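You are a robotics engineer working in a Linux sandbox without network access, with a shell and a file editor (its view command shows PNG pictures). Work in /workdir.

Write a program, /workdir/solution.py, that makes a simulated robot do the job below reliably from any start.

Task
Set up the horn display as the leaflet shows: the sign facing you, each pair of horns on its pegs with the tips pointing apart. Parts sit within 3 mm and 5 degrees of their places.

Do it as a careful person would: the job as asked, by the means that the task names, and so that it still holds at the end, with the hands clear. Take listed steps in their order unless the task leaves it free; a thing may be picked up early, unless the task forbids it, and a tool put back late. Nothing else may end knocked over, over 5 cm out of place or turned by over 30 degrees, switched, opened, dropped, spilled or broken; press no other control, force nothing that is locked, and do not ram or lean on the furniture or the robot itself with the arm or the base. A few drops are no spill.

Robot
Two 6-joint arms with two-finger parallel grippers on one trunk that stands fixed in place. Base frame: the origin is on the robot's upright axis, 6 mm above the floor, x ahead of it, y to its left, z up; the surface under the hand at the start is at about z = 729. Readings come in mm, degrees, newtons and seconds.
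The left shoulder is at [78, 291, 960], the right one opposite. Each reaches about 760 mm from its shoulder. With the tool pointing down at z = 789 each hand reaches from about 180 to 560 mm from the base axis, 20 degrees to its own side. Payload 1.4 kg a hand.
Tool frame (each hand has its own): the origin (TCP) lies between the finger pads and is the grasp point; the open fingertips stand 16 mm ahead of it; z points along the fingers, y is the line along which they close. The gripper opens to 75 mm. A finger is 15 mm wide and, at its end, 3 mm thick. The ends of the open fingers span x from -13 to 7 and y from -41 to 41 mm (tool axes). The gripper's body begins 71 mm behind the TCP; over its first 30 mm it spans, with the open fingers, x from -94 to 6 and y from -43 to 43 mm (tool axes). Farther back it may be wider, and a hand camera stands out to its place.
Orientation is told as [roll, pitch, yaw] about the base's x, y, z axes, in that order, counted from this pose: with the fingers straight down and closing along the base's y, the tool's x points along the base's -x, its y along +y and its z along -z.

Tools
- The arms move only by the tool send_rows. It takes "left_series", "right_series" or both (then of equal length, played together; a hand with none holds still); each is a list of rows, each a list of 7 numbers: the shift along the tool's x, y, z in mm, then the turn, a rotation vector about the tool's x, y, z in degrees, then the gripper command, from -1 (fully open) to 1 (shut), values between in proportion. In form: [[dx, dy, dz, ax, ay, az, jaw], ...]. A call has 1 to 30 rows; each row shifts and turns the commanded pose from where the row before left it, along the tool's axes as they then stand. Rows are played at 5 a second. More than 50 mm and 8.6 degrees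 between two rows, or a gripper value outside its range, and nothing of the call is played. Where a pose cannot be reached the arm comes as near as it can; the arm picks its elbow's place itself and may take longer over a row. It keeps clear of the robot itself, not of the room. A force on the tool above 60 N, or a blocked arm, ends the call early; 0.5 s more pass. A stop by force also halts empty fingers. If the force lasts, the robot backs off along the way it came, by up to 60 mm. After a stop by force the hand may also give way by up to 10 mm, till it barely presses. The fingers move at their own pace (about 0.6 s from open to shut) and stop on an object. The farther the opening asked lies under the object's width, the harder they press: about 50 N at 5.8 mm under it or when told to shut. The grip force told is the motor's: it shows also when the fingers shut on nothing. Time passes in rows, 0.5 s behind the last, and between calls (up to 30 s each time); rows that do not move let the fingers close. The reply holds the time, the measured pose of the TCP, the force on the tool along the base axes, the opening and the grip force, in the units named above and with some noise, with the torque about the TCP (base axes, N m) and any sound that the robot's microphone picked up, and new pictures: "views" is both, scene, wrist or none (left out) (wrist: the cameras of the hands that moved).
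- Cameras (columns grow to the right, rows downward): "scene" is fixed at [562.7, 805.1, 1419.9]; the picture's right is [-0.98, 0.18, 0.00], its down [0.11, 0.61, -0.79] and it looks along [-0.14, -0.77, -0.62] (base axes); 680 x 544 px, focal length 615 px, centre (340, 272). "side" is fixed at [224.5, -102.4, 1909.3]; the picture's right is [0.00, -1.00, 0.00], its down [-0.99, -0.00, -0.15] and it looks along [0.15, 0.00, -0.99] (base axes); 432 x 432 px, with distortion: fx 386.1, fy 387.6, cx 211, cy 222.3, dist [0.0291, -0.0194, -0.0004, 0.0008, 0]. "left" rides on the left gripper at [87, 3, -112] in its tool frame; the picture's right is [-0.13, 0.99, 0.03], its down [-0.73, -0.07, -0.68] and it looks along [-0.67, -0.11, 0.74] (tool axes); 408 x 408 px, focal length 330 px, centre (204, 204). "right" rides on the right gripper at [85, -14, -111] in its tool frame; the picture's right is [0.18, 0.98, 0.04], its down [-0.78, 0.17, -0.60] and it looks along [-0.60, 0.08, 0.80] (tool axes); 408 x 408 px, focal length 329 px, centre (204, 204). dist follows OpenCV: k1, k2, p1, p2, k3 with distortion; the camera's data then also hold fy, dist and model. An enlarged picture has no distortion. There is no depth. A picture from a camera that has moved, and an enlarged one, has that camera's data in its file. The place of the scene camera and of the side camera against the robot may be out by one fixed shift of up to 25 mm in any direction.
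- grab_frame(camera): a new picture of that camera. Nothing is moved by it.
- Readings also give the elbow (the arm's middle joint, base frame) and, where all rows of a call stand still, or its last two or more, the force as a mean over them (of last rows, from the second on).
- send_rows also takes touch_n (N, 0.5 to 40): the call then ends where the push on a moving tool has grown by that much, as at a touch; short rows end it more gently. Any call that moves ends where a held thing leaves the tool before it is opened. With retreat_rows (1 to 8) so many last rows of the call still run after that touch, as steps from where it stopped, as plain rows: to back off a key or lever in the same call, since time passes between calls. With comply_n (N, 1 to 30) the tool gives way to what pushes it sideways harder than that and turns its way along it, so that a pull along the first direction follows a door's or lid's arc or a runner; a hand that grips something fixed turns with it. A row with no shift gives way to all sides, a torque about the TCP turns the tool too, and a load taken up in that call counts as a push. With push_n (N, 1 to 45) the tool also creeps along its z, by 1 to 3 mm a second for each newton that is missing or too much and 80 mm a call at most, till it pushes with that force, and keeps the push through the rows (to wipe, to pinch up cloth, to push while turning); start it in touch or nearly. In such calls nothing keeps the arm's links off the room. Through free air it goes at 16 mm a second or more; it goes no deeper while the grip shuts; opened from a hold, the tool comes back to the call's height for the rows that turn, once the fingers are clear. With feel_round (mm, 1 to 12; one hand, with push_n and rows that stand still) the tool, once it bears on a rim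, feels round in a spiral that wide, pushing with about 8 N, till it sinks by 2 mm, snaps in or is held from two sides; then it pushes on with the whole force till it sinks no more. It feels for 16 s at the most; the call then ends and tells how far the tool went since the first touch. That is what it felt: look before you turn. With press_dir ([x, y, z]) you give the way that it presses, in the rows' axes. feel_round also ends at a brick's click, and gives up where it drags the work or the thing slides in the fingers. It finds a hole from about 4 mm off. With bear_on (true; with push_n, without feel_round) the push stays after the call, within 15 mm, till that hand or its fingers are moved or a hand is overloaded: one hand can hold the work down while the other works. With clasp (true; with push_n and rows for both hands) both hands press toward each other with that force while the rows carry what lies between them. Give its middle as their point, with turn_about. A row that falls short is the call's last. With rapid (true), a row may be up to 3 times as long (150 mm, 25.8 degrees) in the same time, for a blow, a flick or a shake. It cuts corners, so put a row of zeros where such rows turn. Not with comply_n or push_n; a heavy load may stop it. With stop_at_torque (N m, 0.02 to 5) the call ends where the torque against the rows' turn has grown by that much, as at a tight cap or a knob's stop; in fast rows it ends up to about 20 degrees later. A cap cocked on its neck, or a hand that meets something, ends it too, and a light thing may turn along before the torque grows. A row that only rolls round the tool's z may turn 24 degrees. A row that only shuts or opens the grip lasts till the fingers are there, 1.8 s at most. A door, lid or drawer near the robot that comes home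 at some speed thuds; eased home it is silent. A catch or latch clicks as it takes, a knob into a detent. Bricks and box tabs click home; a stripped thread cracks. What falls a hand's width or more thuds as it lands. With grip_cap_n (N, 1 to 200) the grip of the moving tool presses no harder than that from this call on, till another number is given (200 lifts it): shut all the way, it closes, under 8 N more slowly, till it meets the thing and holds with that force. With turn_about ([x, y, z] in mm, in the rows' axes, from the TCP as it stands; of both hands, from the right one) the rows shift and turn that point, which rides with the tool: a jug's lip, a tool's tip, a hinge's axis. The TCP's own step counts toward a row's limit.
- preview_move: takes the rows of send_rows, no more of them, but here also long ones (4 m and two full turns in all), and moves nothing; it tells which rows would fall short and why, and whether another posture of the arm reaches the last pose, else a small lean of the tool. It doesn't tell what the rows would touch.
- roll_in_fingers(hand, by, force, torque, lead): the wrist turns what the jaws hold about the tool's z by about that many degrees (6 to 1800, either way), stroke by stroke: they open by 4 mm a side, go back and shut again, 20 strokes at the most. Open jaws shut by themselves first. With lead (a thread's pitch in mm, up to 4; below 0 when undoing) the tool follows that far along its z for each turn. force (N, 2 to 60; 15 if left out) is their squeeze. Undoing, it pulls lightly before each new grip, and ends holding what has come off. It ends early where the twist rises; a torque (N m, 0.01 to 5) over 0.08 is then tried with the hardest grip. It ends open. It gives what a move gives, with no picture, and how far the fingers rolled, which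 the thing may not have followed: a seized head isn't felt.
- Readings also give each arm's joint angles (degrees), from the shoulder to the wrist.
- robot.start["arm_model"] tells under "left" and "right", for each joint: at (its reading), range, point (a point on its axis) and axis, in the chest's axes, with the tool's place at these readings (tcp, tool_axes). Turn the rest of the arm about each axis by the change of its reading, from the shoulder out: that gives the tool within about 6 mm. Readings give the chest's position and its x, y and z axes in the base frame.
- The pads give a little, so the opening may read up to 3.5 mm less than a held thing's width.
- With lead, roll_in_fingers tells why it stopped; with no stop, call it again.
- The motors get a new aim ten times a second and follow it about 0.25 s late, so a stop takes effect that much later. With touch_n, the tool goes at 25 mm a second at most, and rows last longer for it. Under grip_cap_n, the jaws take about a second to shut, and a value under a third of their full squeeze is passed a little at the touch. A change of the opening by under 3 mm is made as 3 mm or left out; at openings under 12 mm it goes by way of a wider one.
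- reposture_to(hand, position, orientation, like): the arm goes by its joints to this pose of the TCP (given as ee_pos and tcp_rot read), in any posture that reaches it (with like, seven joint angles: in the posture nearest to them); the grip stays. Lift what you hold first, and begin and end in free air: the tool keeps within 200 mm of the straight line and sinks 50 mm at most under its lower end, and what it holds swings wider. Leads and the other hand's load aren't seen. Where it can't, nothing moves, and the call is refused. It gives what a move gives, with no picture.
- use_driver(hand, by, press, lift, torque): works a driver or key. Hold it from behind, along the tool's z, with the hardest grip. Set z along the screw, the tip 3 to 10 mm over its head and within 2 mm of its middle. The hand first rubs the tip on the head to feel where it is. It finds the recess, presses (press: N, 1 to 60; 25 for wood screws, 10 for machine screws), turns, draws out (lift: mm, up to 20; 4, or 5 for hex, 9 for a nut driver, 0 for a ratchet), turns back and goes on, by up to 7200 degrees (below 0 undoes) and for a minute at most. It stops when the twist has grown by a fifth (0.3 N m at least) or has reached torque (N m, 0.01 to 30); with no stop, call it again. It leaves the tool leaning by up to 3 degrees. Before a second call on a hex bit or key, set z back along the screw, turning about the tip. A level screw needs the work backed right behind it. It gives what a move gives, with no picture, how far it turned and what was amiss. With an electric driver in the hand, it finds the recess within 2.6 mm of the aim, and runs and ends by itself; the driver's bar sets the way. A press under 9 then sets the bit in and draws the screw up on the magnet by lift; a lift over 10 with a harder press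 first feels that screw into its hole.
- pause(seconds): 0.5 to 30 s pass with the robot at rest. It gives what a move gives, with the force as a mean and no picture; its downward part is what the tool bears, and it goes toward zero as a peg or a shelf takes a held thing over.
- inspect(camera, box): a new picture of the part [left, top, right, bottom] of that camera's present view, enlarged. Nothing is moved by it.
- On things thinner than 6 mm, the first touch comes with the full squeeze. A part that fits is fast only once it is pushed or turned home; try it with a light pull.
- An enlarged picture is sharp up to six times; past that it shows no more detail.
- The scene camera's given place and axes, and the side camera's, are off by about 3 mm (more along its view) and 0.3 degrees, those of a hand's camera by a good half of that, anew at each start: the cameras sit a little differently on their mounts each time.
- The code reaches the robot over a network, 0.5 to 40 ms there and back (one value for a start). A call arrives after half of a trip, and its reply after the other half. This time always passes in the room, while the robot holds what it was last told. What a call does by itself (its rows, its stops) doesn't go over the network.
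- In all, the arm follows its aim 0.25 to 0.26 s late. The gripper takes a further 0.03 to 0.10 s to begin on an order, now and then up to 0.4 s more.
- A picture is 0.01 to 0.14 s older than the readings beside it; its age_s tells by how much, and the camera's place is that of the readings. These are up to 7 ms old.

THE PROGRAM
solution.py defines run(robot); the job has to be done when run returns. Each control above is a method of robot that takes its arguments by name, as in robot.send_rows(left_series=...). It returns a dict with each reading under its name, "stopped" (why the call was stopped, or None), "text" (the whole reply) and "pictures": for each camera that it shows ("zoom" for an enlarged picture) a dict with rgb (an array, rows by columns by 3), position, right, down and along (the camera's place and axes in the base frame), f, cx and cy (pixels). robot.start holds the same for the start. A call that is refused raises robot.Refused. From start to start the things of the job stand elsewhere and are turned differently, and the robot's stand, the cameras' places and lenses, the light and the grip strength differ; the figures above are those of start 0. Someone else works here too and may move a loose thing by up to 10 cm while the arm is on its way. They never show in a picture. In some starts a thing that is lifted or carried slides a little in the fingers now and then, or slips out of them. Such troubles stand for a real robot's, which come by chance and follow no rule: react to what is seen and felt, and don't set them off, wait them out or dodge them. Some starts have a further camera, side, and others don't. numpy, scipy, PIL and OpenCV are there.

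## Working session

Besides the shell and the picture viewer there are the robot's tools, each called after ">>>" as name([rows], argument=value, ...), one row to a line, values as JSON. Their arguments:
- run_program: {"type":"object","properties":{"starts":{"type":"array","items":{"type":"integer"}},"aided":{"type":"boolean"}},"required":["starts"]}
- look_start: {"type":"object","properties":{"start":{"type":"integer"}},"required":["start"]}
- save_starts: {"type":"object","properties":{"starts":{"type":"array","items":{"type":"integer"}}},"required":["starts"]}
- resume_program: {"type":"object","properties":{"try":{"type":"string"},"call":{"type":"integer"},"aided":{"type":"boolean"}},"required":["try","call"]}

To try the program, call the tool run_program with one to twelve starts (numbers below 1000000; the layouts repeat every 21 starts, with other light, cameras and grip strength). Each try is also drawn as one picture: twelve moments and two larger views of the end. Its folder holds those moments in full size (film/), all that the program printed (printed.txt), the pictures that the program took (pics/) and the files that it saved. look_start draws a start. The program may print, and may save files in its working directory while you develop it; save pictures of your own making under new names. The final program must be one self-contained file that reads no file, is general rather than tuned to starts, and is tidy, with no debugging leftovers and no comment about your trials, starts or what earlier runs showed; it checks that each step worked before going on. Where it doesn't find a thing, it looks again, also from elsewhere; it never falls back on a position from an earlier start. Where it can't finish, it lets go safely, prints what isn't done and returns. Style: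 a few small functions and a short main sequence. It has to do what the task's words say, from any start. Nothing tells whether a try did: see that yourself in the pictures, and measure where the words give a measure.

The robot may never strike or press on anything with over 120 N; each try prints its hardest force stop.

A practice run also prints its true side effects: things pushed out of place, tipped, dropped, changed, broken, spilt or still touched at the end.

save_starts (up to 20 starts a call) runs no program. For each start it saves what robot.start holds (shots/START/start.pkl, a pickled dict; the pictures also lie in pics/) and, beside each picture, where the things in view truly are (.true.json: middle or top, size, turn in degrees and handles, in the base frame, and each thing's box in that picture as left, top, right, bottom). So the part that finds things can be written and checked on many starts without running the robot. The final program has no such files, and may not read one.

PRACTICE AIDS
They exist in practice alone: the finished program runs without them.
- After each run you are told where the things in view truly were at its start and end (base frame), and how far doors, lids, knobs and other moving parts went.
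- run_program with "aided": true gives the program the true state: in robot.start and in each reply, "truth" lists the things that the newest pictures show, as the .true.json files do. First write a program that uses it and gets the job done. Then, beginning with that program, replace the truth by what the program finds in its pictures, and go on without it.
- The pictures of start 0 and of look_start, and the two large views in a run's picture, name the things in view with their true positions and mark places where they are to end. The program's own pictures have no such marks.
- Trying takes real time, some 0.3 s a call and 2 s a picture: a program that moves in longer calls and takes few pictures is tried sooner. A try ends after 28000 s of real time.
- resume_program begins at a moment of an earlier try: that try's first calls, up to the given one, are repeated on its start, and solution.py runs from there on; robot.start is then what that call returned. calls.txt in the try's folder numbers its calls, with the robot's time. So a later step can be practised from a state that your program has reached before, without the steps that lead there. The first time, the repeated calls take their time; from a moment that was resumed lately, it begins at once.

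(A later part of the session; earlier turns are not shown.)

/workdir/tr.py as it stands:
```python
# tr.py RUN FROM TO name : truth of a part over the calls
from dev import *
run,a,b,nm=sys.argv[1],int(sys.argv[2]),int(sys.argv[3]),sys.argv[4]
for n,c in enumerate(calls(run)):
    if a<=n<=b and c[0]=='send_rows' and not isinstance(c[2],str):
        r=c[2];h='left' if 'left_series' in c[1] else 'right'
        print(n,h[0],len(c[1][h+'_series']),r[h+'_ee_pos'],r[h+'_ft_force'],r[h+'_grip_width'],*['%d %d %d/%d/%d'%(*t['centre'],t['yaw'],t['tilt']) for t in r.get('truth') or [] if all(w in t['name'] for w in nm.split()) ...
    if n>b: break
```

```bash
cd /workdir && cat src/vision.py; cat lg.sh; cat dm.py; cat dev.py | head -120
```

```text
# ---------------------------------------------------------------- measuring in pictures
CONTRAST = np.array([[0.33, 0.33, 0.33], [1.0, -1.0, 0.0], [0.5, 0.5, -1.0]], np.float32).T


def slopes(rows):
    """How fast brightness and hue change along rows of pixels."""
    return norm(ndimage.gaussian_filter1d(np.log(rows + 25) @ CONTRAST, 0.9, axis=1, order=1))


def camera_pose(picture):
    u, _, v = np.linalg.svd(np.array([picture["right"], picture["down"], picture["along"]]).T)
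    return pose(picture["position"], u @ v)


class View:
    """One picture, the frame of its camera, and the robot's parts that may hide things in it."""

    def __init__(self, picture, camera, screens=()):
        self.rgb, self.camera, self.screens = picture["rgb"], camera, list(screens)
        self.f, self.centre = picture["f"], np.array([picture["cx"], picture["cy"]]) - 0.5
        self.size = np.array(self.rgb.shape[1::-1])

    @property
    def eye(self):
        return self.camera.world[:3, 3]

    def grain(self):
        """The usual contrast between neighbouring pixels."""
        return np.median(slopes(cv2.blur(self.rgb.astype(np.float32), (1, 5))[::5]))

    def project(self, points):
        v = apply(inv(self.camera.world), points)
        return v[..., :2] / np.maximum(v[..., 2:], 1e-3) * self.f + self.centre

    def rays(self, pixels):
        v = (np.asarray(pixels) - self.centre) / self.f
        return np.concatenate([v, np.ones_like(v[..., :1])], -1) @ self.camera.world[:3, :3].T

    def window(self, points):
        """The box round the points that is worth enlarging: six times at most, all without points."""
        low, high = 0 * self.size, self.size
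        if points is not None:
            pixels = np.clip(self.project(points), 0, self.size)
            half = self.size * np.clip((np.ptp(pixels, axis=0) / self.size).max() + 0.06, 1 / 6, 1) / 2
            middle = np.clip((pixels.min(0) + pixels.max(0)) / 2, half, self.size - half)
            low, high = middle - half, middle + half
        return [round(float(edge)) for edge in (*low, *high)]

    def sees(self, points, things, own=None):
        """Which points lie in the picture with nothing before them."""
        pixels, eye = self.project(points), self.eye
        seen = ((pixels > 2) & (pixels < self.size - 3)).all(1)
        for thing in self.screens + list(things):
            back = inv(thing.world)
            grow = -0.05 if thing is own else 2.0 if thing in self.screens else 0.3
            seen[seen] = ~thing.shape.hides(apply(back, eye), apply(back, points[seen]), grow)
        return seen

    def sample(self, pixels, image=None):
        flat = np.clip(pixels, -9, 9999).astype(np.float32).reshape(-1, 2)
        grid = np.resize(flat, (len(flat) // 1000 + 1, 1000, 2))
        image = self.rgb if image is None else image
        out = cv2.remap(image, grid, None, cv2.INTER_LINEAR, borderMode=cv2.BORDER_REPLICATE)
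        return out.reshape((-1,) + image.shape[2:])[:len(flat)].reshape(pixels.shape[:-1] + image.shape[2:])


def edge_peaks(view, pixels, normals, per_mm, reach, keep=5):
    """Offsets and strengths (0 to 1) of the clearest edges along each normal."""
    stride = max(1.0, reach / 40)
    offsets = np.arange(-int(reach / stride) - 3, int(reach / stride) + 4) * stride
    along = normals[:, ::-1] * [1, -1] * np.clip(0.6 * per_mm, 1, 2)[:, None]
    taps = pixels[:, None] + offsets[:, None] * normals[:, None]
    slope = slopes(sum(view.sample(taps + along[:, None] * d).astype(np.float32) for d in range(-2, 3)) / 5)
    before, mid, after = slope[:, 1:-3], slope[:, 2:-2], slope[:, 3:-1]
    peak = np.where((mid > before) & (mid >= after), mid, 0)
    place = offsets[2:-2] + stride * 0.5 * (after - before) / np.maximum(2 * mid - before - after, 1e-6)
    peak[peak < 0.4 * ndimage.maximum_filter1d(peak, 7, axis=1)] = 0
    best = np.argsort(-peak, 1)[:, :keep]
    peak = np.take_along_axis(peak, best, 1) ** 2
    noise = max(0.006, 3 * view.grain) ** 2
    return np.where(peak > 0, np.take_along_axis(place, best, 1), 0), peak / (peak + noise)


def edge_terms(view, thing, scene, free, wide, slack):
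    """For the thing's visible edge points: how they shift with the free frames, edges nearby, and how plain they should be."""
    W, C = thing.world, view.camera.world
    eye = apply(inv(W), view.eye)
    local = thing.shape.outline(eye)
    plain = np.pad(thing.shape.plainness(eye), (0, len(local) - len(thing.shape.edges)), constant_values=1)
    points = apply(W, local[:, :3])
    seen = view.sees(points, scene if thing in scene else [thing, *scene], thing)
    seen &= norm(np.cross(unit(points - view.eye), local[:, 3:] @ W[:3, :3].T)) > 0.2
    if not seen.any():
        return None
    points = points[seen]
    pixels = view.project(points)
    normals = unit(view.project(points + 0.1 * local[seen, 3:] @ W[:3, :3].T) - pixels)[:, ::-1] * [1, -1]
    per_mm = view.f / ((points - view.eye) @ C[:3, 2])
    pull = np.column_stack([normals, -(normals * (pixels - view.centre)).sum(1) / view.f])
    pull = per_mm[:, None] * pull @ C[:3, :3].T
    columns = []
    for frame, sigma in free.items():
        F = frame.world
        force = pull @ F[:3, :3] * (thing.rides_on(frame) - view.camera.rides_on(frame))
        columns.append(np.hstack([force, np.radians(np.cross(apply(inv(F), points), force))]) * sigma)
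    J = np.hstack(columns)
    reach = min(5 + wide * np.percentile(norm(J), 90), 120)
    noise = np.hypot(0.5, max(thing.shape.rough, slack) * per_mm)
    return (J, *edge_peaks(view, pixels, normals, per_mm, reach), noise), plain[seen] / (plain[seen].sum() + 25)


def best_guess(J, places, strengths, noise, guesses, moved, widths):
    """Draw each guess to the nearest edges; returns the best, how firm it is, and how well each point then fits."""
    J, places, strengths, noise = (a.astype(np.float32) for a in (J, places.T, strengths.T, noise))
    for width in widths:
        spread = 1.5 * noise + np.float32(width) * norm(J)
        miss = (places[:, None] - guesses.astype(np.float32) @ J.T) / spread
        match = strengths[:, None] * np.exp(-0.5 * np.minimum(miss * miss, 30))
        total = match.sum(0) + 1e-9
        weight = total / (total + 0.3) / spread ** 2 / 2
        aim = (match * places[:, None]).sum(0) / total
        firmness = J.T * weight[:, None] @ J
        guesses = np.linalg.solve(firmness + np.eye(J.shape[1]), ((weight * aim) @ J - moved)[..., None])[..., 0]
    met = match.max(0)
    best = np.argmax(met.sum(1) - ((guesses + moved) ** 2).sum(1))
    return guesses[best], firmness[best], met[best]


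def wide_guess(terms, tries, random):
    guesses = random.normal(size=(tries, terms[0].shape[1])) * (np.arange(tries) > 0)[:, None]
    return best_guess(*terms, guesses, 0, (0.5, 0.3, 0.2, 0.1, 0.05, 0.02, 0))


def guess_in_turn(groups, tries, random):
    """Match one thing in one picture after the other, each within the room that the earlier ones leave."""
    size = groups[0][0].shape[1]
    mean, room = np.zeros(size), np.eye(size)
    for J, places, *others in sorted(groups, key=lambda group: -len(group[0]) * random.uniform(1, 3)):
        guess, firmness, met = wide_guess((J @ room, places - (J @ mean)[:, None], *others), tries, random)
        if met.sum() > 0.35 * len(met) + 3:
            gains, ways = np.linalg.eigh(firmness)
            mean, room = mean + room @ guess, room @ ways / np.sqrt(1 + abs(gains) / 20)
    return mean


def fit(views, things, free, scene=(), tries=24, slack=0.0):
    """Move the free frames, each within about its six sigmas, till the things' edges meet the pictures'.

    Returns for each thing the share of its edges that were met, with every view counting, and how many points were seen.
    """
    start, random = {frame: frame.T for frame in free}, np.random.default_rng(0)
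    moved = np.zeros(6 * len(free))
    for wide, widths in ((2.5, (0.04, 0.02, 0)), (0.3, (0.04, 0.02, 0.01, 0)), (0, (0, 0, 0))):
        found = [(i, *seen) for view in views for i, thing in enumerate(things)
                 if (seen := edge_terms(view, thing, scene, free, wide, slack))]
        if not found:
            return np.zeros((len(things), 2))
        owners, groups, weights = zip(*found)
        terms, guesses = [np.concatenate(column) for column in zip(*groups)], [0 * moved]
        if wide > 1:
            guesses = [wide_guess(terms, tries, random)[0]]
            guesses += [guess_in_turn(groups, tries, random) for _ in range(3 * (len(free) > 1 < tries))]
        guess, _, met = best_guess(*terms, np.array(guesses), moved, widths)
        moved += guess
        for (frame, sigma), change in zip(free.items(), moved.reshape(-1, 6)):
            frame.T = start[frame] @ step(change * sigma)
    owners, weights = np.repeat(owners, list(map(len, weights))), np.concatenate(weights)
    hits, total, count = (np.bincount(owners, values, len(things)) for values in (met * weights, weights, None))
    return np.column_stack([hits / np.maximum(total, 1e-9), count])


def loose(mm, degrees):
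    return np.array([mm] * 3 + [degrees] * 3, float)



# ---------------------------------------------------------------- searching in pictures
def edge_maps(view, scene, level, spread):
    """For eight directions of an edge: how much more clearly than usual one runs near each pixel.

    Pixels where the level is hidden by the scene tell nothing, nor does the picture's rim.
    """
    image = cv2.GaussianBlur(np.log(view.rgb + np.float32(25)) @ CONTRAST, (0, 0), 0.9)
    dy, dx = np.gradient(image, axis=(0, 1))
    xx, xy, yy = (np.einsum("ijk,ijk->ij", a, b) for a, b in ((dx, dx), (dx, dy), (dy, dy)))
    power, angle = xx + yy, np.arctan2(2 * xy, xx - yy)
    strength = power / (power + 7 * np.exp(cv2.blur(np.log(power + 2e-6), (41, 41))))
    strength *= power > 0.6 * cv2.dilate(power, np.ones((3, 3)))
    pixels = np.stack(np.meshgrid(*(np.arange(3, size, 6) for size in view.size)), -1)
    rays = view.rays(pixels.reshape(-1, 2))
    depths = (level - view.eye[2]) / np.minimum(rays[:, 2], -0.05)
    free = view.sees(view.eye + rays * depths[:, None], scene) & (depths < 3.5 * view.f)
    free = cv2.resize(free.reshape(pixels.shape[:2]).astype(np.float32), tuple(view.size))
    free[[0, -1]] = free[:, [0, -1]] = 0
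    wide = int(np.clip(round(spread * view.f / np.median(depths)), 1, 12))
    maps = []
    for direction in np.arange(8, dtype=np.float32) * np.float32(np.pi / 4):
        near = strength * np.maximum(np.cos(angle - direction), 0) ** 3
        near = cv2.blur(cv2.dilate(near, np.ones((wide | 1,) * 2)), (wide + 1 | 1,) * 2)
        maps.append((120 * free * (near - cv2.blur(near, (10 * wide + 11,) * 2))).astype(np.int8))
    return np.array(maps), free > 0.5


def score_tile(view, maps, free, shape, stances, spots):
    """For each stance at each of some close spots: how much of its outline meets edges, and is in sight."""
    T = inv(view.camera.world) @ pose(spots.mean(0)) @ stances
    local = shape.sketches[np.argmax(unit(inv(T)[:, :3, 3] - shape.middle) @ SPHERE.T, 1)]
    points = apply(T, local[..., :3])
    across = np.cross(points, local[..., 3:] @ np.swapaxes(T[:, :3, :3], 1, 2))
    direction = np.round(np.arctan2(across[..., 1], across[..., 0]) * 8 / np.pi).astype(np.int32) % 8
    shifts = ((spots - spots.mean(0)) @ view.camera.world[:3, :3]).astype(np.float32)
    x, y, z = (points[..., i, None].astype(np.float32) + shifts[:, i] for i in range(3))
    gain = np.float32(view.f) / np.maximum(z, 1)
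    column, row = (np.clip(v * gain + np.float32(c + 0.5), 0, int(n) - 1).astype(np.int32)
                   for v, c, n in zip((x, y), view.centre, view.size))
    pixels = row * free.shape[1] + column
    hits = maps.take(direction[..., None] * free.size + pixels).sum(1, dtype=np.int16) / 120
    return np.array([hits, free.take(pixels).sum(1, dtype=np.int16)]) / pixels.shape[1]


def search(views, shape, stances, tiles, scene=(), spread=4.0, most=8, variants=1):
    """Poses at which the pictures seem to show the shape, the likeliest first."""
    height = apply(stances, [shape.middle])[:, 0, 2].mean() + 8
    totals = np.zeros((len(tiles), 2, len(stances), tiles.shape[1]), np.float16)
    for view in views:
        maps, free = edge_maps(view, scene, tiles[..., 2].mean() + height, spread)
        in_sight = view.sample(view.project(tiles + height * Z), free.view(np.uint8)).mean(1) > 0.15
        for i in np.flatnonzero(in_sight | (len(views) == 1)):
            totals[i] += score_tile(view, maps, free, shape, stances, tiles[i])
    found = []
    vacant = clearance(np.insert(tiles + 8 * Z, 3, 8, 2)[:, :, None], scene, 1.0) > 0
    for spots, (met, seen), allowed in zip(tiles, totals, vacant):
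        scores = met / (seen + 2) * allowed
        for i in np.argsort(-scores.max(1))[:variants]:
            found.append((scores[i].max(), pose(spots[scores[i].argmax()]) @ stances[i]))
    return [T for _, T in sorted(found, key=lambda pair: -pair[0])[:most]]


def tiling(frame, x, y, pitch):
    """Spots so far apart over a rectangle in a frame, in square tiles of nine by nine."""
    side = 9 * pitch
    axes = [(a + b) / 2 + (np.arange(n) - (n - 1) / 2) * side for a, b in (x, y) for n in [int((b - a) / side) + 1]]
    spots = box(*axes, [0])[:, None] + pitch * box(range(-4, 5), range(-4, 5), [0])
    return apply(frame, spots)


def spun(stances, headings):
    """Each stance turned about the vertical to each heading."""
    return (turn(np.outer(headings, Z))[:, None] @ np.reshape(stances, (-1, 4, 4))).reshape(-1, 4, 4)
# lg.sh RUN FROM TO [exclude-regex]
awk -v a=$2 -v b=$3 '{n=substr($1,2)+0} n>=a&&n<=b' runs/$1/log.txt | grep -v -E "${4:-NOTHING}" | sed -E 's/\.0\b//g; s/\. /  /g; s/\.\]/]/g; s/, /,/g; s/\[ +/[/g; s/ +/ /g; s/\b0\././g' | cut -c1-150
# dm.py DIR n n n.. : pack debug pictures into tmp/m.png
import cv2,numpy as np,sys,os
d=sys.argv[1];d='tmp/dbg' if d=='-' else f'runs/{d}/dbg'
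if os.path.exists('tmp/m.png'): os.remove('tmp/m.png')
tiles=[]
for n in sys.argv[2:]:
    im=cv2.imread(d+'/%04d.jpg'%int(n))
    for y in range(0,im.shape[0],408):
        for x in range(0,im.shape[1],408):
            t=im[y:y+408,x:x+408].copy()
            if t.mean()>3: cv2.putText(t,n,(3,16),0,.55,(0,0,255),2);tiles.append(t)
k=3 if len(tiles)<10 and len(tiles) not in(4,7,8) else 4;k=min(k,len(tiles));tiles+=[tiles[0]*0]*(-len(tiles)%k)
im=np.vstack([np.hstack(tiles[i:i+k]) for i in range(0,len(tiles),k)])
if k==4: im=cv2.resize(im,None,fx=.8,fy=.8,interpolation=cv2.INTER_AREA)
cv2.imwrite('tmp/m.png',im)
import os
os.environ['OPENBLAS_NUM_THREADS']='1'
import pickle,json,glob,time,sys
for _f in 'head geom kin shapes vision hand arm cell calib survey plan watch act main'.split():
    if os.path.exists(f'/workdir/src/{_f}.py'): exec(compile(open(f'/workdir/src/{_f}.py').read(),f'/workdir/src/{_f}.py','exec'))
exec(open('/workdir/explib.py').read())
from mont import mont
from truth import truth,start
cv2.setNumThreads(1)
def load(n): return pickle.load(open(glob.glob(f'/workdir/runs/{n}/log.pkl')[0],'rb'))
def bgr(p): return np.ascontiguousarray(p['rgb'][...,::-1])
def draw(v,things,scene=(),k=1,g=1):
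    im=cv2.resize((255*(v.rgb[...,::-1]/255)**g).astype('u1'),None,fx=k,fy=k,interpolation=cv2.INTER_CUBIC)
    for t in things:
        W=t.world;P=apply(W,t.shape.outline(apply(inv(W),v.eye))[:,:3]);P=P[v.sees(P,scene if t in scene else [t,*scene],t)]
        for u in (v.project(P)+.5)*k-.5: cv2.circle(im,tuple(np.round(u*16).astype(int)),16,(255,255,0),-1,cv2.LINE_AA,4)
    return im
class End(BaseException): pass
def calls(run):
    f=open(f'/workdir/runs/{run}/rec.pkl','rb');yield pickle.load(f)
    while True:
        try: yield pickle.load(f)
        except Exception: return
class Replay:
    replay=True
    class Refused(Exception): pass
    def __init__(s,run,upto=1e9): s.it=calls(run);s.start=s.last=next(s.it);s.n=0;s.upto=upto;s.truth=s.start.get('truth')
    def __getattr__(s,name):
        if name[0]=='_': raise AttributeError(name)
        def call(**k):
            c=next(s.it,None)
            if c is None or s.n>=s.upto: raise End()
            if c[0]!=name: print('DIVERGED',s.n,name,c[0]);raise End()
            r=c[2]
            if isinstance(r,str): raise s.Refused(r)
            s.n+=1
            for p in r['pictures'].values(): p['rgb']=cv2.imdecode(p['rgb'],1)
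            if 'time_s' in r: s.last=r
            if r.get('truth'): s.truth=r['truth']
            return r
        return call
def replay(run,upto=1e9,patch='',quiet=False):
    """runs that try's own solution.py on its record; returns its globals"""
    G={};exec(compile(open(f'/workdir/runs/{run}/solution.py').read(),f'/workdir/runs/{run}/solution.py','exec'),G);G['_lf']=open(os.devnull,'w') if quiet else sys.stdout;G['draw']=draw;G['End']=End;G['dump_state']=lambda *a,**k:0;exec(patch,G)
    try: G['run'](Replay(run,upto))
    except End: pass
    except G['Trouble'] as e: print('Trouble',e)
    return G
class Fake:
    """kinematic stand-in for the robot"""
    class Refused(Exception): pass
    def __init__(s,i): s.start=start(i);s.r=dict(s.start);s.T={h:rd(s.r,h) for h in SHOULDER};s.rows=0
    def send_rows(s,**k):
        for h in SHOULDER:
            for row in k.get(h+'_series',[]):
                assert norm(np.array(row[:3]))<=50 and norm(np.array(row[3:6]))<=8.6,row
                s.T[h]=s.T[h]@step(np.array(row[:6]));s.r[h+'_grip_width']=(1-row[6])*37.5;s.rows+=1
            q=solve_arm(h,s.T[h])[0];g=1 if h=='left' else -1
            s.r[h+'_ee_pos']=s.T[h][:3,3];s.r[h+'_tcp_rot']=Rotation.from_matrix(s.T[h][:3,:3]@DOWN).as_euler('xyz',degrees=True);s.r[h+'_joint angles']=[-g*q[0],q[1],0,q[2]+90,q[3]+90,g*q[4]+90,g*q[5]]
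        s.rows+=3;return s.r
    def inspect(s,camera,box): return {'pictures':{'zoom':s.start['pictures'][camera]}}
def true_base(T):
    sg=[t for t in T if 'sign' in t['name']][0];s=sg['size'][0]/288;R=rot(Z*(sg['yaw']-90));return pose(sg['centre']-Z*36*s+R@[120*s,0,19.5*s],R),s
def true_things(T):
    s=[t for t in T if 'sign' in t['name']][0]['size'][0]/288;out=[]
    for t in T:
        k=[k for k in ('side','shelf','sign','horn') if k in t['name']][0];R=rot(Z*(t['yaw']+90))
        f=Frame(pose(t['centre']-R@{'side':Z*65,'shelf':Z*0.9,'sign':Z*36,'horn':np.array([3.9,0,32.6])}[k]*s,R),kit_shape(k,s),kind=k);f.tilt=t['tilt'];f.colour=t['name'].split()[0];out.append(f)
    return out
def compare(things,T):
    tr=true_things(T);A=np.array([t.middle for t in tr]);B=np.array([t.middle for t in things]);M=np.eye(4)
    for lim in (40,10,5):
        D=norm(apply(M,A)[:,None]-B);j=D.argmin(1);ok=D.min(1)<lim;a,b=A[ok],B[j[ok]];R=Rotation.align_vectors(b-b.mean(0),a-a.mean(0))[0].as_matrix();M=pose(b.mean(0)-R@a.mean(0),R)
    D=norm(apply(M,A)[:,None]-B);return D.min(1),[things[j] for j in D.argmin(1)],tr,M
```

```bash
cd /workdir && bash lg.sh 026_start76 1120 1700 "ease|settle|cand horn" | head -90
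```

```text
[1122] meas horn [1.53] [[.9,57]] seat [-0 -.1 0 -0 0 .5] piv [-0 -.1 -.8]
[1125] meas horn [1.54] [[.89,63]] seat [0 0 0 0 0 -.1] piv [.1 -.9 -.9]
[1130] grip 28 29 [-.4 .5 .3 -.3 -.3 0 ] F[.1,-1,1.6] g28/17 lag[.6 1.6 .9]
[1133] meas horn [1.56] [[.9,65]] seat [-.9 .3 .3 -.1 -.1 .2] piv [0 0 0]
[1138] meas horn [1.45] [[.84,65]] seat [-.3 .1 .4 .1 0 0 ] piv [0 0 0]
[1141] meas horn [1.2,1.24,1.28] [[.7,101],[.71,31]] seat [-4 1.8 5.2 .8 .4 -2.6] piv [2.3 -.3 1.3]
[1141] off [-2.4 -.4 21.1 .2 0 2.8]
[1144] meas horn [1.3,1.25,1.26,1.24,1.27,1.23,1.23,.99,1.25,1.25] [[.67,106],[.71,33]] seat [.2 -0 -.1 .2 .1 -.1] piv [-.7 1.5 .2]
[1144] off [-2 -.5 14.2 -.1 .3 .5]
[1147] rub? [-3.7 .7 6.4 -3.7 .7 6.4] push [.2 0 .1] [-.5,-.6,-.3]
[1149] meas horn [1.27,1.21,1.23,1.21,.83,1.14,1.13,1.16,1.08,1.2] [[.66,104],[.72,33]] seat [-.1 -0 .1 0 .1 -.1] piv [.7 -1.3 .2]
[1149] off [.7 -3 6.3 .1 -0 .1]
[1149] PLUNGED 0 [-3 -.5 6.3 -3 -.5 6.3] rim 10.76 push [0 -.1 -.1] drift [1 -.1] F[-.5,-.6,-.3] g28/17 lag[.1 2.3 -.6]
[1150] righted [.6 -2.9 6.5 -0 -.1 .1] F[1.6,-.2,.2] g28/17 lag[.3 2.4 -.3]
[1162] meas horn [.88,.94,.95] [[.38,173],[.77,193]] seat [2.8 -5.4 .4 5.4 -3.3 -2.1] piv [1 .1 .1]
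[1162] AUDIT .36 [2.8 -5.4 .4 5.4 -3.3 -2.1]
[1162] TROUBLE the horn is not in its place
[1168] follow_base .63 [.2 -.2 -1.5 .7 -.2 .1] .74
[1175] look_for 110 .5 [-14.5 -36.6 2.5 25.7 80.3 36.8]
[1175] == set down 9.6 left horn gold [10.1 -.9 24.1] [-8.5 .8 -5.1] [-1.8 -17.9 0 ]
[1180] meas horn [1.56] [[.9,66]] seat [.1 -.1 -.1 -.2 -.6 .9] piv [-.6 -1.7 -.6]
[1183] meas horn [1.58] [[.92,60]] seat [0 -.1 -.1 -.3 -.2 .1] piv [.4 -.2 .1]
[1188] grip 27.5 28.26 [-.1 -.6 -0 -0 -.4 -.3] F[.4,-.6,.1] g27.5/17 lag[1.9 1.7 -.6]
[1191] meas horn [1.13] [[.88,17]] seat [-.3 -.1 -.5 .2 1.2 .3] piv [0 0 0]
[1193] meas horn [1.21] [[.96,17]] seat [.1 .1 -.1 0 .2 .1] piv [0 0 0]
[1203] down [-3.9 -.7 .1 -.1 1.1 -.1]
[1211] look_for 20 .81 [-5.4 1.9 -1.6 0 0 8.8]
[1211] == mount 2.09 left horn gold [-2.4 -4.6 21.8] [4.3 6.5 -6.2] [0 0 0]
[1214] meas horn [1.57] [[.87,97]] seat [0 .1 -0 0 0 -.5] piv [-.6 1.6 -1.2]
[1217] meas horn [1.54] [[.85,97]] seat [-0 -0 0 -0 -0 -0] piv [.4 -0 .5]
[1222] grip 28 29 [.6 .2 .4 -.3 -0 0 ] F[.2,.1,.3] g28/17 lag[2.1 1.5 -1.7]
[1225] meas horn [1.57] [[.89,77]] seat [.1 -0 -.5 .5 .6 .1] piv [0 0 0]
[1227] meas horn [1.57] [[.88,78]] seat [.3 .1 -.1 .2 .5 .1] piv [0 0 0]
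[1231] meas horn [1.53,1.46] [[.9,135],[.69,139]] seat [.1 .2 -.2 -.2 .3 .4] piv [2.3 -1 2.1]
[1231] off [-1.8 1.8 26.4 0 1.3 -.9]
[1236] meas horn [1.53,1.42] [[.85,136],[.73,134]] seat [.1 -.1 -.3 .1 .5 -.1] piv [.6 .2 -.1]
[1236] off [.6 .5 15.5 -0 .4 -.1]
[1240] rub? [.1 .7 9.2 .1 .7 9.2] push [1.5 -1.3 2.9] [-.3,.3,1.9]
[1241] rub? [-1.3 -0 5.5 -1.3 -0 5.5] push [1.2 -1 .8] [1.4,-1.4,-1]
[1243] meas horn [1.58,1.53] [[.89,129],[.66,86]] seat [.1 -0 -.2 .1 -.8 .2] piv [.4 .3 -.4]
[1243] off [-.3 -1.1 5.2 1.1 -.3 -0 ]
[1243] PLUNGED 0 [-1.1 .3 5.2 -1.1 .3 5.2] rim 10.76 push [1 -1 .7] drift [.5 -.6] F[1.4,-1.4,-1] g28/16 lag[.8 .5 -2 ]
[1244] righted [-0 -.4 4.7 1.1 -.2 0 ] F[-.2,1.4,.6] g28/17 lag[.5 1.2 -2.5]
[1255] meas horn [1.5,1.48] [[.83,179],[.8,199]] seat [.5 0 .2 0 0 1.8] piv [0 1.4 -.3]
[1255] AUDIT .78 [.5 0 .2 0 0 1.8]
[1256] ##### right white horn 1354.4
[1256] == set down 8.71 right horn white [-3.4 7.5 16.1] [3 -6.8 -6.7] [11 4.9 0 ]
[1260] meas horn [1.55] [[.86,94]] seat [-.1 -.1 -.6 1 1.6 -3.6] piv [1.7 -1.3 -.8]
[1264] meas horn [1.6] [[.88,98]] seat [0 -0 .2 -.6 -.1 -1.6] piv [0 -.7 0 ]
[1269] grip 28.8 30.05 [1.4 1.3 1 -.3 -.1 .2] F[-1.1,-.1,-.1] g28.8/17 lag[-.6 2.5 -1.4]
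[1271] STOP stopped in row 4 (right hand): the held thing left the tool; the commanded pose is now the measured one th: 20
[1271] TROUBLE the right arm was stopped (stopped in row 4 (right hand): the held thing left the tool; the commanded pose is now the measured one)
[1279] follow_base .78 [.2 -.2 -.4 0 .1 0 ] .78
[1286] look_for 110 .69 [13.1 -21.6 .2 1.7 3.1 55.6]
[1286] == set down 9.19 right horn white [3.3 7.5 16.1] [-3 -6.8 -6.7] [11 -4.9 0 ]
[1290] meas horn [1.34] [[.71,97]] seat [.4 .9 -1.1 4.5 -1.5 -.2] piv [0 -.6 2.4]
[1294] meas horn [1.32,1.23] [[.72,98]] seat [0 .3 .6 5.4 -.2 .6] piv [2.8 1.7 .7]
[1297] TROUBLE something is in the way to the horn
[1304] follow_base .78 [.2 -.2 -.3 .1 -.1 0 ] .78
[1311] look_for 110 .8 [.7 -2.4 -1 -12.6 -3.3 -52.9]
[1311] == set down 9.01 right horn white [-3.4 7.5 16.1] [3 -6.8 -6.7] [11 4.9 0 ]
[1315] meas horn [1.56] [[.87,94]] seat [-.3 0 -.3 1.3 2.2 -3.8] piv [2 2.3 1.1]
[1318] meas horn [1.56] [[.87,98]] seat [0 -0 -0 -.3 -.1 -1 ] piv [-.7 -2.2 -.1]
[1322] grip 29 30.05 [1.1 .7 1.5 -.7 .1 .1] F[1.2,.2,-.3] g29/17 lag[-.5 .5 -.9]
[1325] meas horn [1.56] [[.91,63]] seat [-.4 .1 -2 -.2 .7 -1 ] piv [0 0 0]
[1329] meas horn [1.59] [[.92,64]] seat [.8 -0 -.8 .2 .3 0 ] piv [0 0 0]
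[1338] down [1.6 -1.6 1.5 -.9 0 .1]
[1347] look_for 20 .8 [1 -1.7 2.1 -0 0 1.5]
[1347] == mount 1.79 right horn white [-1.2 -4.8 22.3] [2.5 6.8 -6.9] [0 0 0]
[1351] meas horn [1.35] [[.74,97]] seat [0 .1 -0 0 0 0 ] piv [-3.8 -.4 1.6]
[1355] meas horn [1.36] [[.76,98]] seat [-0 0 0 0 0 -.5] piv [.4 -1 -.6]
[1360] grip 27.8 29 [.4 -.3 .4 0 .1 .3] F[.3,0,.3] g27.8/18 lag[.1 -.5 0 ]
[1363] meas horn [1.34] [[.77,71]] seat [0 .4 -.4 .2 .4 -.8] piv [0 0 0]
[1367] meas horn [1.24,1.4] [[.83,84]] seat [4.3 .6 -1.4 1.8 2 -2.6] piv [0 0 0]
[1371] meas horn [1.59,1.54] [[.87,158],[.76,128]] seat [.5 -.1 -1 .2 2.6 -.2] piv [3.1 -1.7 -.7]
[1371] off [-.2 -.4 25.3 -2.1 1.9 .4]
[1376] meas horn [1.57,1.52] [[.83,163],[.77,110]] seat [.1 -0 -.2 .1 .3 0 ] piv [1.2 -1.8 -.1]
[1376] off [1.5 1.3 14.9 -.1 .2 .1]
[1379] rub? [-1 -.9 7 -1 -.9 7 ] push [1.8 .7 .7] [.1,-.5,.2]
[1382] meas horn [1.61,1.56] [[.84,158],[.84,86]] seat [0 0 0 -0 .2 0 ] piv [.2 .5 -.2]
[1382] off [-0 -.6 7 0 .3 -.2]
[1382] PLUNGED 0 [-.6 0 7 -.6 0 7 ] rim 10.76 push [2.1 1 .8] drift [1 .5] F[.1,-.5,.2] g26.8/17 lag[.1 .9 .3]
[1383] righted [-.3 -.3 6.3 -.1 .2 -.2] F[-.2,-1.4,-.2] g26.8/17 lag[-1.6 .2 -.3]
[1394] meas horn [1.47,1.46] [[.79,247],[.85,197]] seat [-.3 .3 .5 -0 0 1.4] piv [.9 -.2 -.6]
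[1394] AUDIT .76 [-.3 .3 .5 -0 0 1.4]
[1395] ##### left gold horn 1515.1
[1452] examined .47
[1458] examined .5
[1464] examined .41
[1471] examined .39
```

```bash
cd /workdir && ls runs/026_start76/dbg | tr '\n' ' ' | cut -c1-1500; python dm.py 026_start76 1138 1141 1162; python tr.py 026_start76 1130 1165 "gold" | head -40
```

```text
0145.jpg 0152.jpg 0164.jpg 0167.jpg 0172.jpg 0176.jpg 0184.jpg 0191.jpg 0196.jpg 0202.jpg 0211.jpg 0222.jpg 0228.jpg 0233.jpg 0243.jpg 0246.jpg 0253.jpg 0259.jpg 0268.jpg 0274.jpg 0281.jpg 0287.jpg 0298.jpg 0304.jpg 0307.jpg 0311.jpg 0316.jpg 0328.jpg 0337.jpg 0345.jpg 0357.jpg 0366.jpg 0373.jpg 0382.jpg 0401.jpg 0409.jpg 0418.jpg 0434.jpg 0443.jpg 0451.jpg 0464.jpg 0471.jpg 0479.jpg 0489.jpg 0498.jpg 0514.jpg 0521.jpg 0528.jpg 0543.jpg 0548.jpg 0553.jpg 0559.jpg 0569.jpg 0582.jpg 0589.jpg 0596.jpg 0609.jpg 0613.jpg 0616.jpg 0623.jpg 0626.jpg 0631.jpg 0637.jpg 0655.jpg 0661.jpg 0668.jpg 0680.jpg 0684.jpg 0688.jpg 0696.jpg 0698.jpg 0702.jpg 0707.jpg 0712.jpg 0724.jpg 0730.jpg 0734.jpg 0745.jpg 0749.jpg 0754.jpg 0760.jpg 0769.jpg 0781.jpg 0786.jpg 0789.jpg 0798.jpg 0802.jpg 0806.jpg 0811.jpg 0817.jpg 0828.jpg 0833.jpg 0837.jpg 0844.jpg 0846.jpg 0849.jpg 0853.jpg 0858.jpg 0869.jpg 0875.jpg 0878.jpg 0885.jpg 0887.jpg 0906.jpg 0910.jpg 0917.jpg 0921.jpg 0924.jpg 0928.jpg 0934.jpg 0947.jpg 0951.jpg 0954.jpg 0962.jpg 0981.jpg 0984.jpg 0991.jpg 0993.jpg 0997.jpg 1001.jpg 1006.jpg 1016.jpg 1022.jpg 1026.jpg 1033.jpg 1035.jpg 1040.jpg 1045.jpg 1053.jpg 1065.jpg 1071.jpg 1074.jpg 1081.jpg 1085.jpg 1089.jpg 1094.jpg 1104.jpg 1117.jpg 1122.jpg 1125.jpg 1133.jpg 1138.jpg 1141.jpg 1144.jpg 1149.jpg 1162.jpg 1180.jpg 1183.jpg 1191.jpg 1193.jpg 1214.jpg 1217.jpg 1225.jpg 1227.jpg 1231.jpg 1236.jpg 1243.jpg 1255.jpg 1260.jpg 1264.jpg 1290.jpg 1294.jpg 1315.jpg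 1318.jpg 1325.jpg 1329.jpg 1351.j
1130 r 1 [389.3, -502.7, 767.9] [0.1, -1.0, 1.6] 28.0 386 370 750/-151/111
1131 r 4 [388.8, -502.2, 779.3] [0.5, -0.1, -1.0] 28.0 386 370 750/-151/111
1132 r 4 [389.2, -502.6, 792.1] [0.7, -1.6, -0.1] 28.0 386 370 750/-151/111
1134 l 1 [198.3, 186.7, 1038.3] [-0.1, 0.7, -0.3] 74.8 386 370 750/-151/111
1135 r 30 [398.3, -216.6, 890.7] [0.6, 1.1, 0.4] 28.0 386 370 750/-151/111
1136 r 5 [397.3, -190.0, 834.7] [1.1, 0.4, -0.6] 28.0 386 370 750/-151/111
1137 l 1 [198.3, 186.7, 1038.3] [-0.9, 0.3, -0.6] 74.8 386 370 750/-151/111
1139 r 3 [394.5, -177.5, 816.0] [0.7, -0.3, -1.2] 28.0 386 370 750/-151/111
1142 r 3 [394.4, -179.2, 809.1] [-1.3, -0.2, -0.1] 28.0 386 370 750/-151/111
1145 r 1 [394.3, -179.9, 808.4] [0.3, -0.3, 0.2] 28.0 386 370 750/-151/111
1146 r 1 [393.7, -180.7, 807.7] [-1.5, 0.3, 0.8] 28.0 386 370 750/-151/111
1147 r 10 [391.2, -180.3, 801.1] [-0.5, -0.6, -0.3] 28.0 386 370 750/-151/111
1150 r 1 [391.2, -180.3, 801.1] [1.6, -0.2, 0.2] 28.0 386 370 750/-151/111
1151 r 2 [390.9, -181.7, 799.2] [-2.4, 0.8, 5.2] 28.0 386 370 750/-151/111
1152 r 2 [393.1, -183.7, 797.0] [-0.5, 0.0, 5.3] 28.0 386 370 750/-151/111
1153 r 2 [394.7, -184.5, 797.5] [0.9, 0.5, 1.8] 28.0 386 370 750/-151/111
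1154 r 1 [393.3, -183.9, 796.4] [-0.3, 0.5, 0.1] 39.0 386 370 750/-151/111
1155 r 7 [384.3, -177.3, 843.8] [0.8, -0.3, -1.7] 39.0 386 370 750/-151/111
1156 l 1 [198.3, 186.7, 1038.4] [0.5, -1.3, -1.0] 74.8 386 370 750/-151/111
1157 r 5 [378.0, -166.7, 844.4] [0.8, 0.1, -0.7] 39.0 386 370 750/-151/111
1159 r 10 [371.3, -160.8, 847.6] [-0.9, -1.4, 0.3] 39.0 386 370 750/-151/111
1163 l 1 [198.3, 186.7, 1038.4] [-0.5, 0.7, -0.5] 74.8 386 370 750/-151/111
1164 r 1 [371.3, -160.7, 847.6] [0.3, -0.1, 0.8] 39.0 386 370 750/-151/111
```

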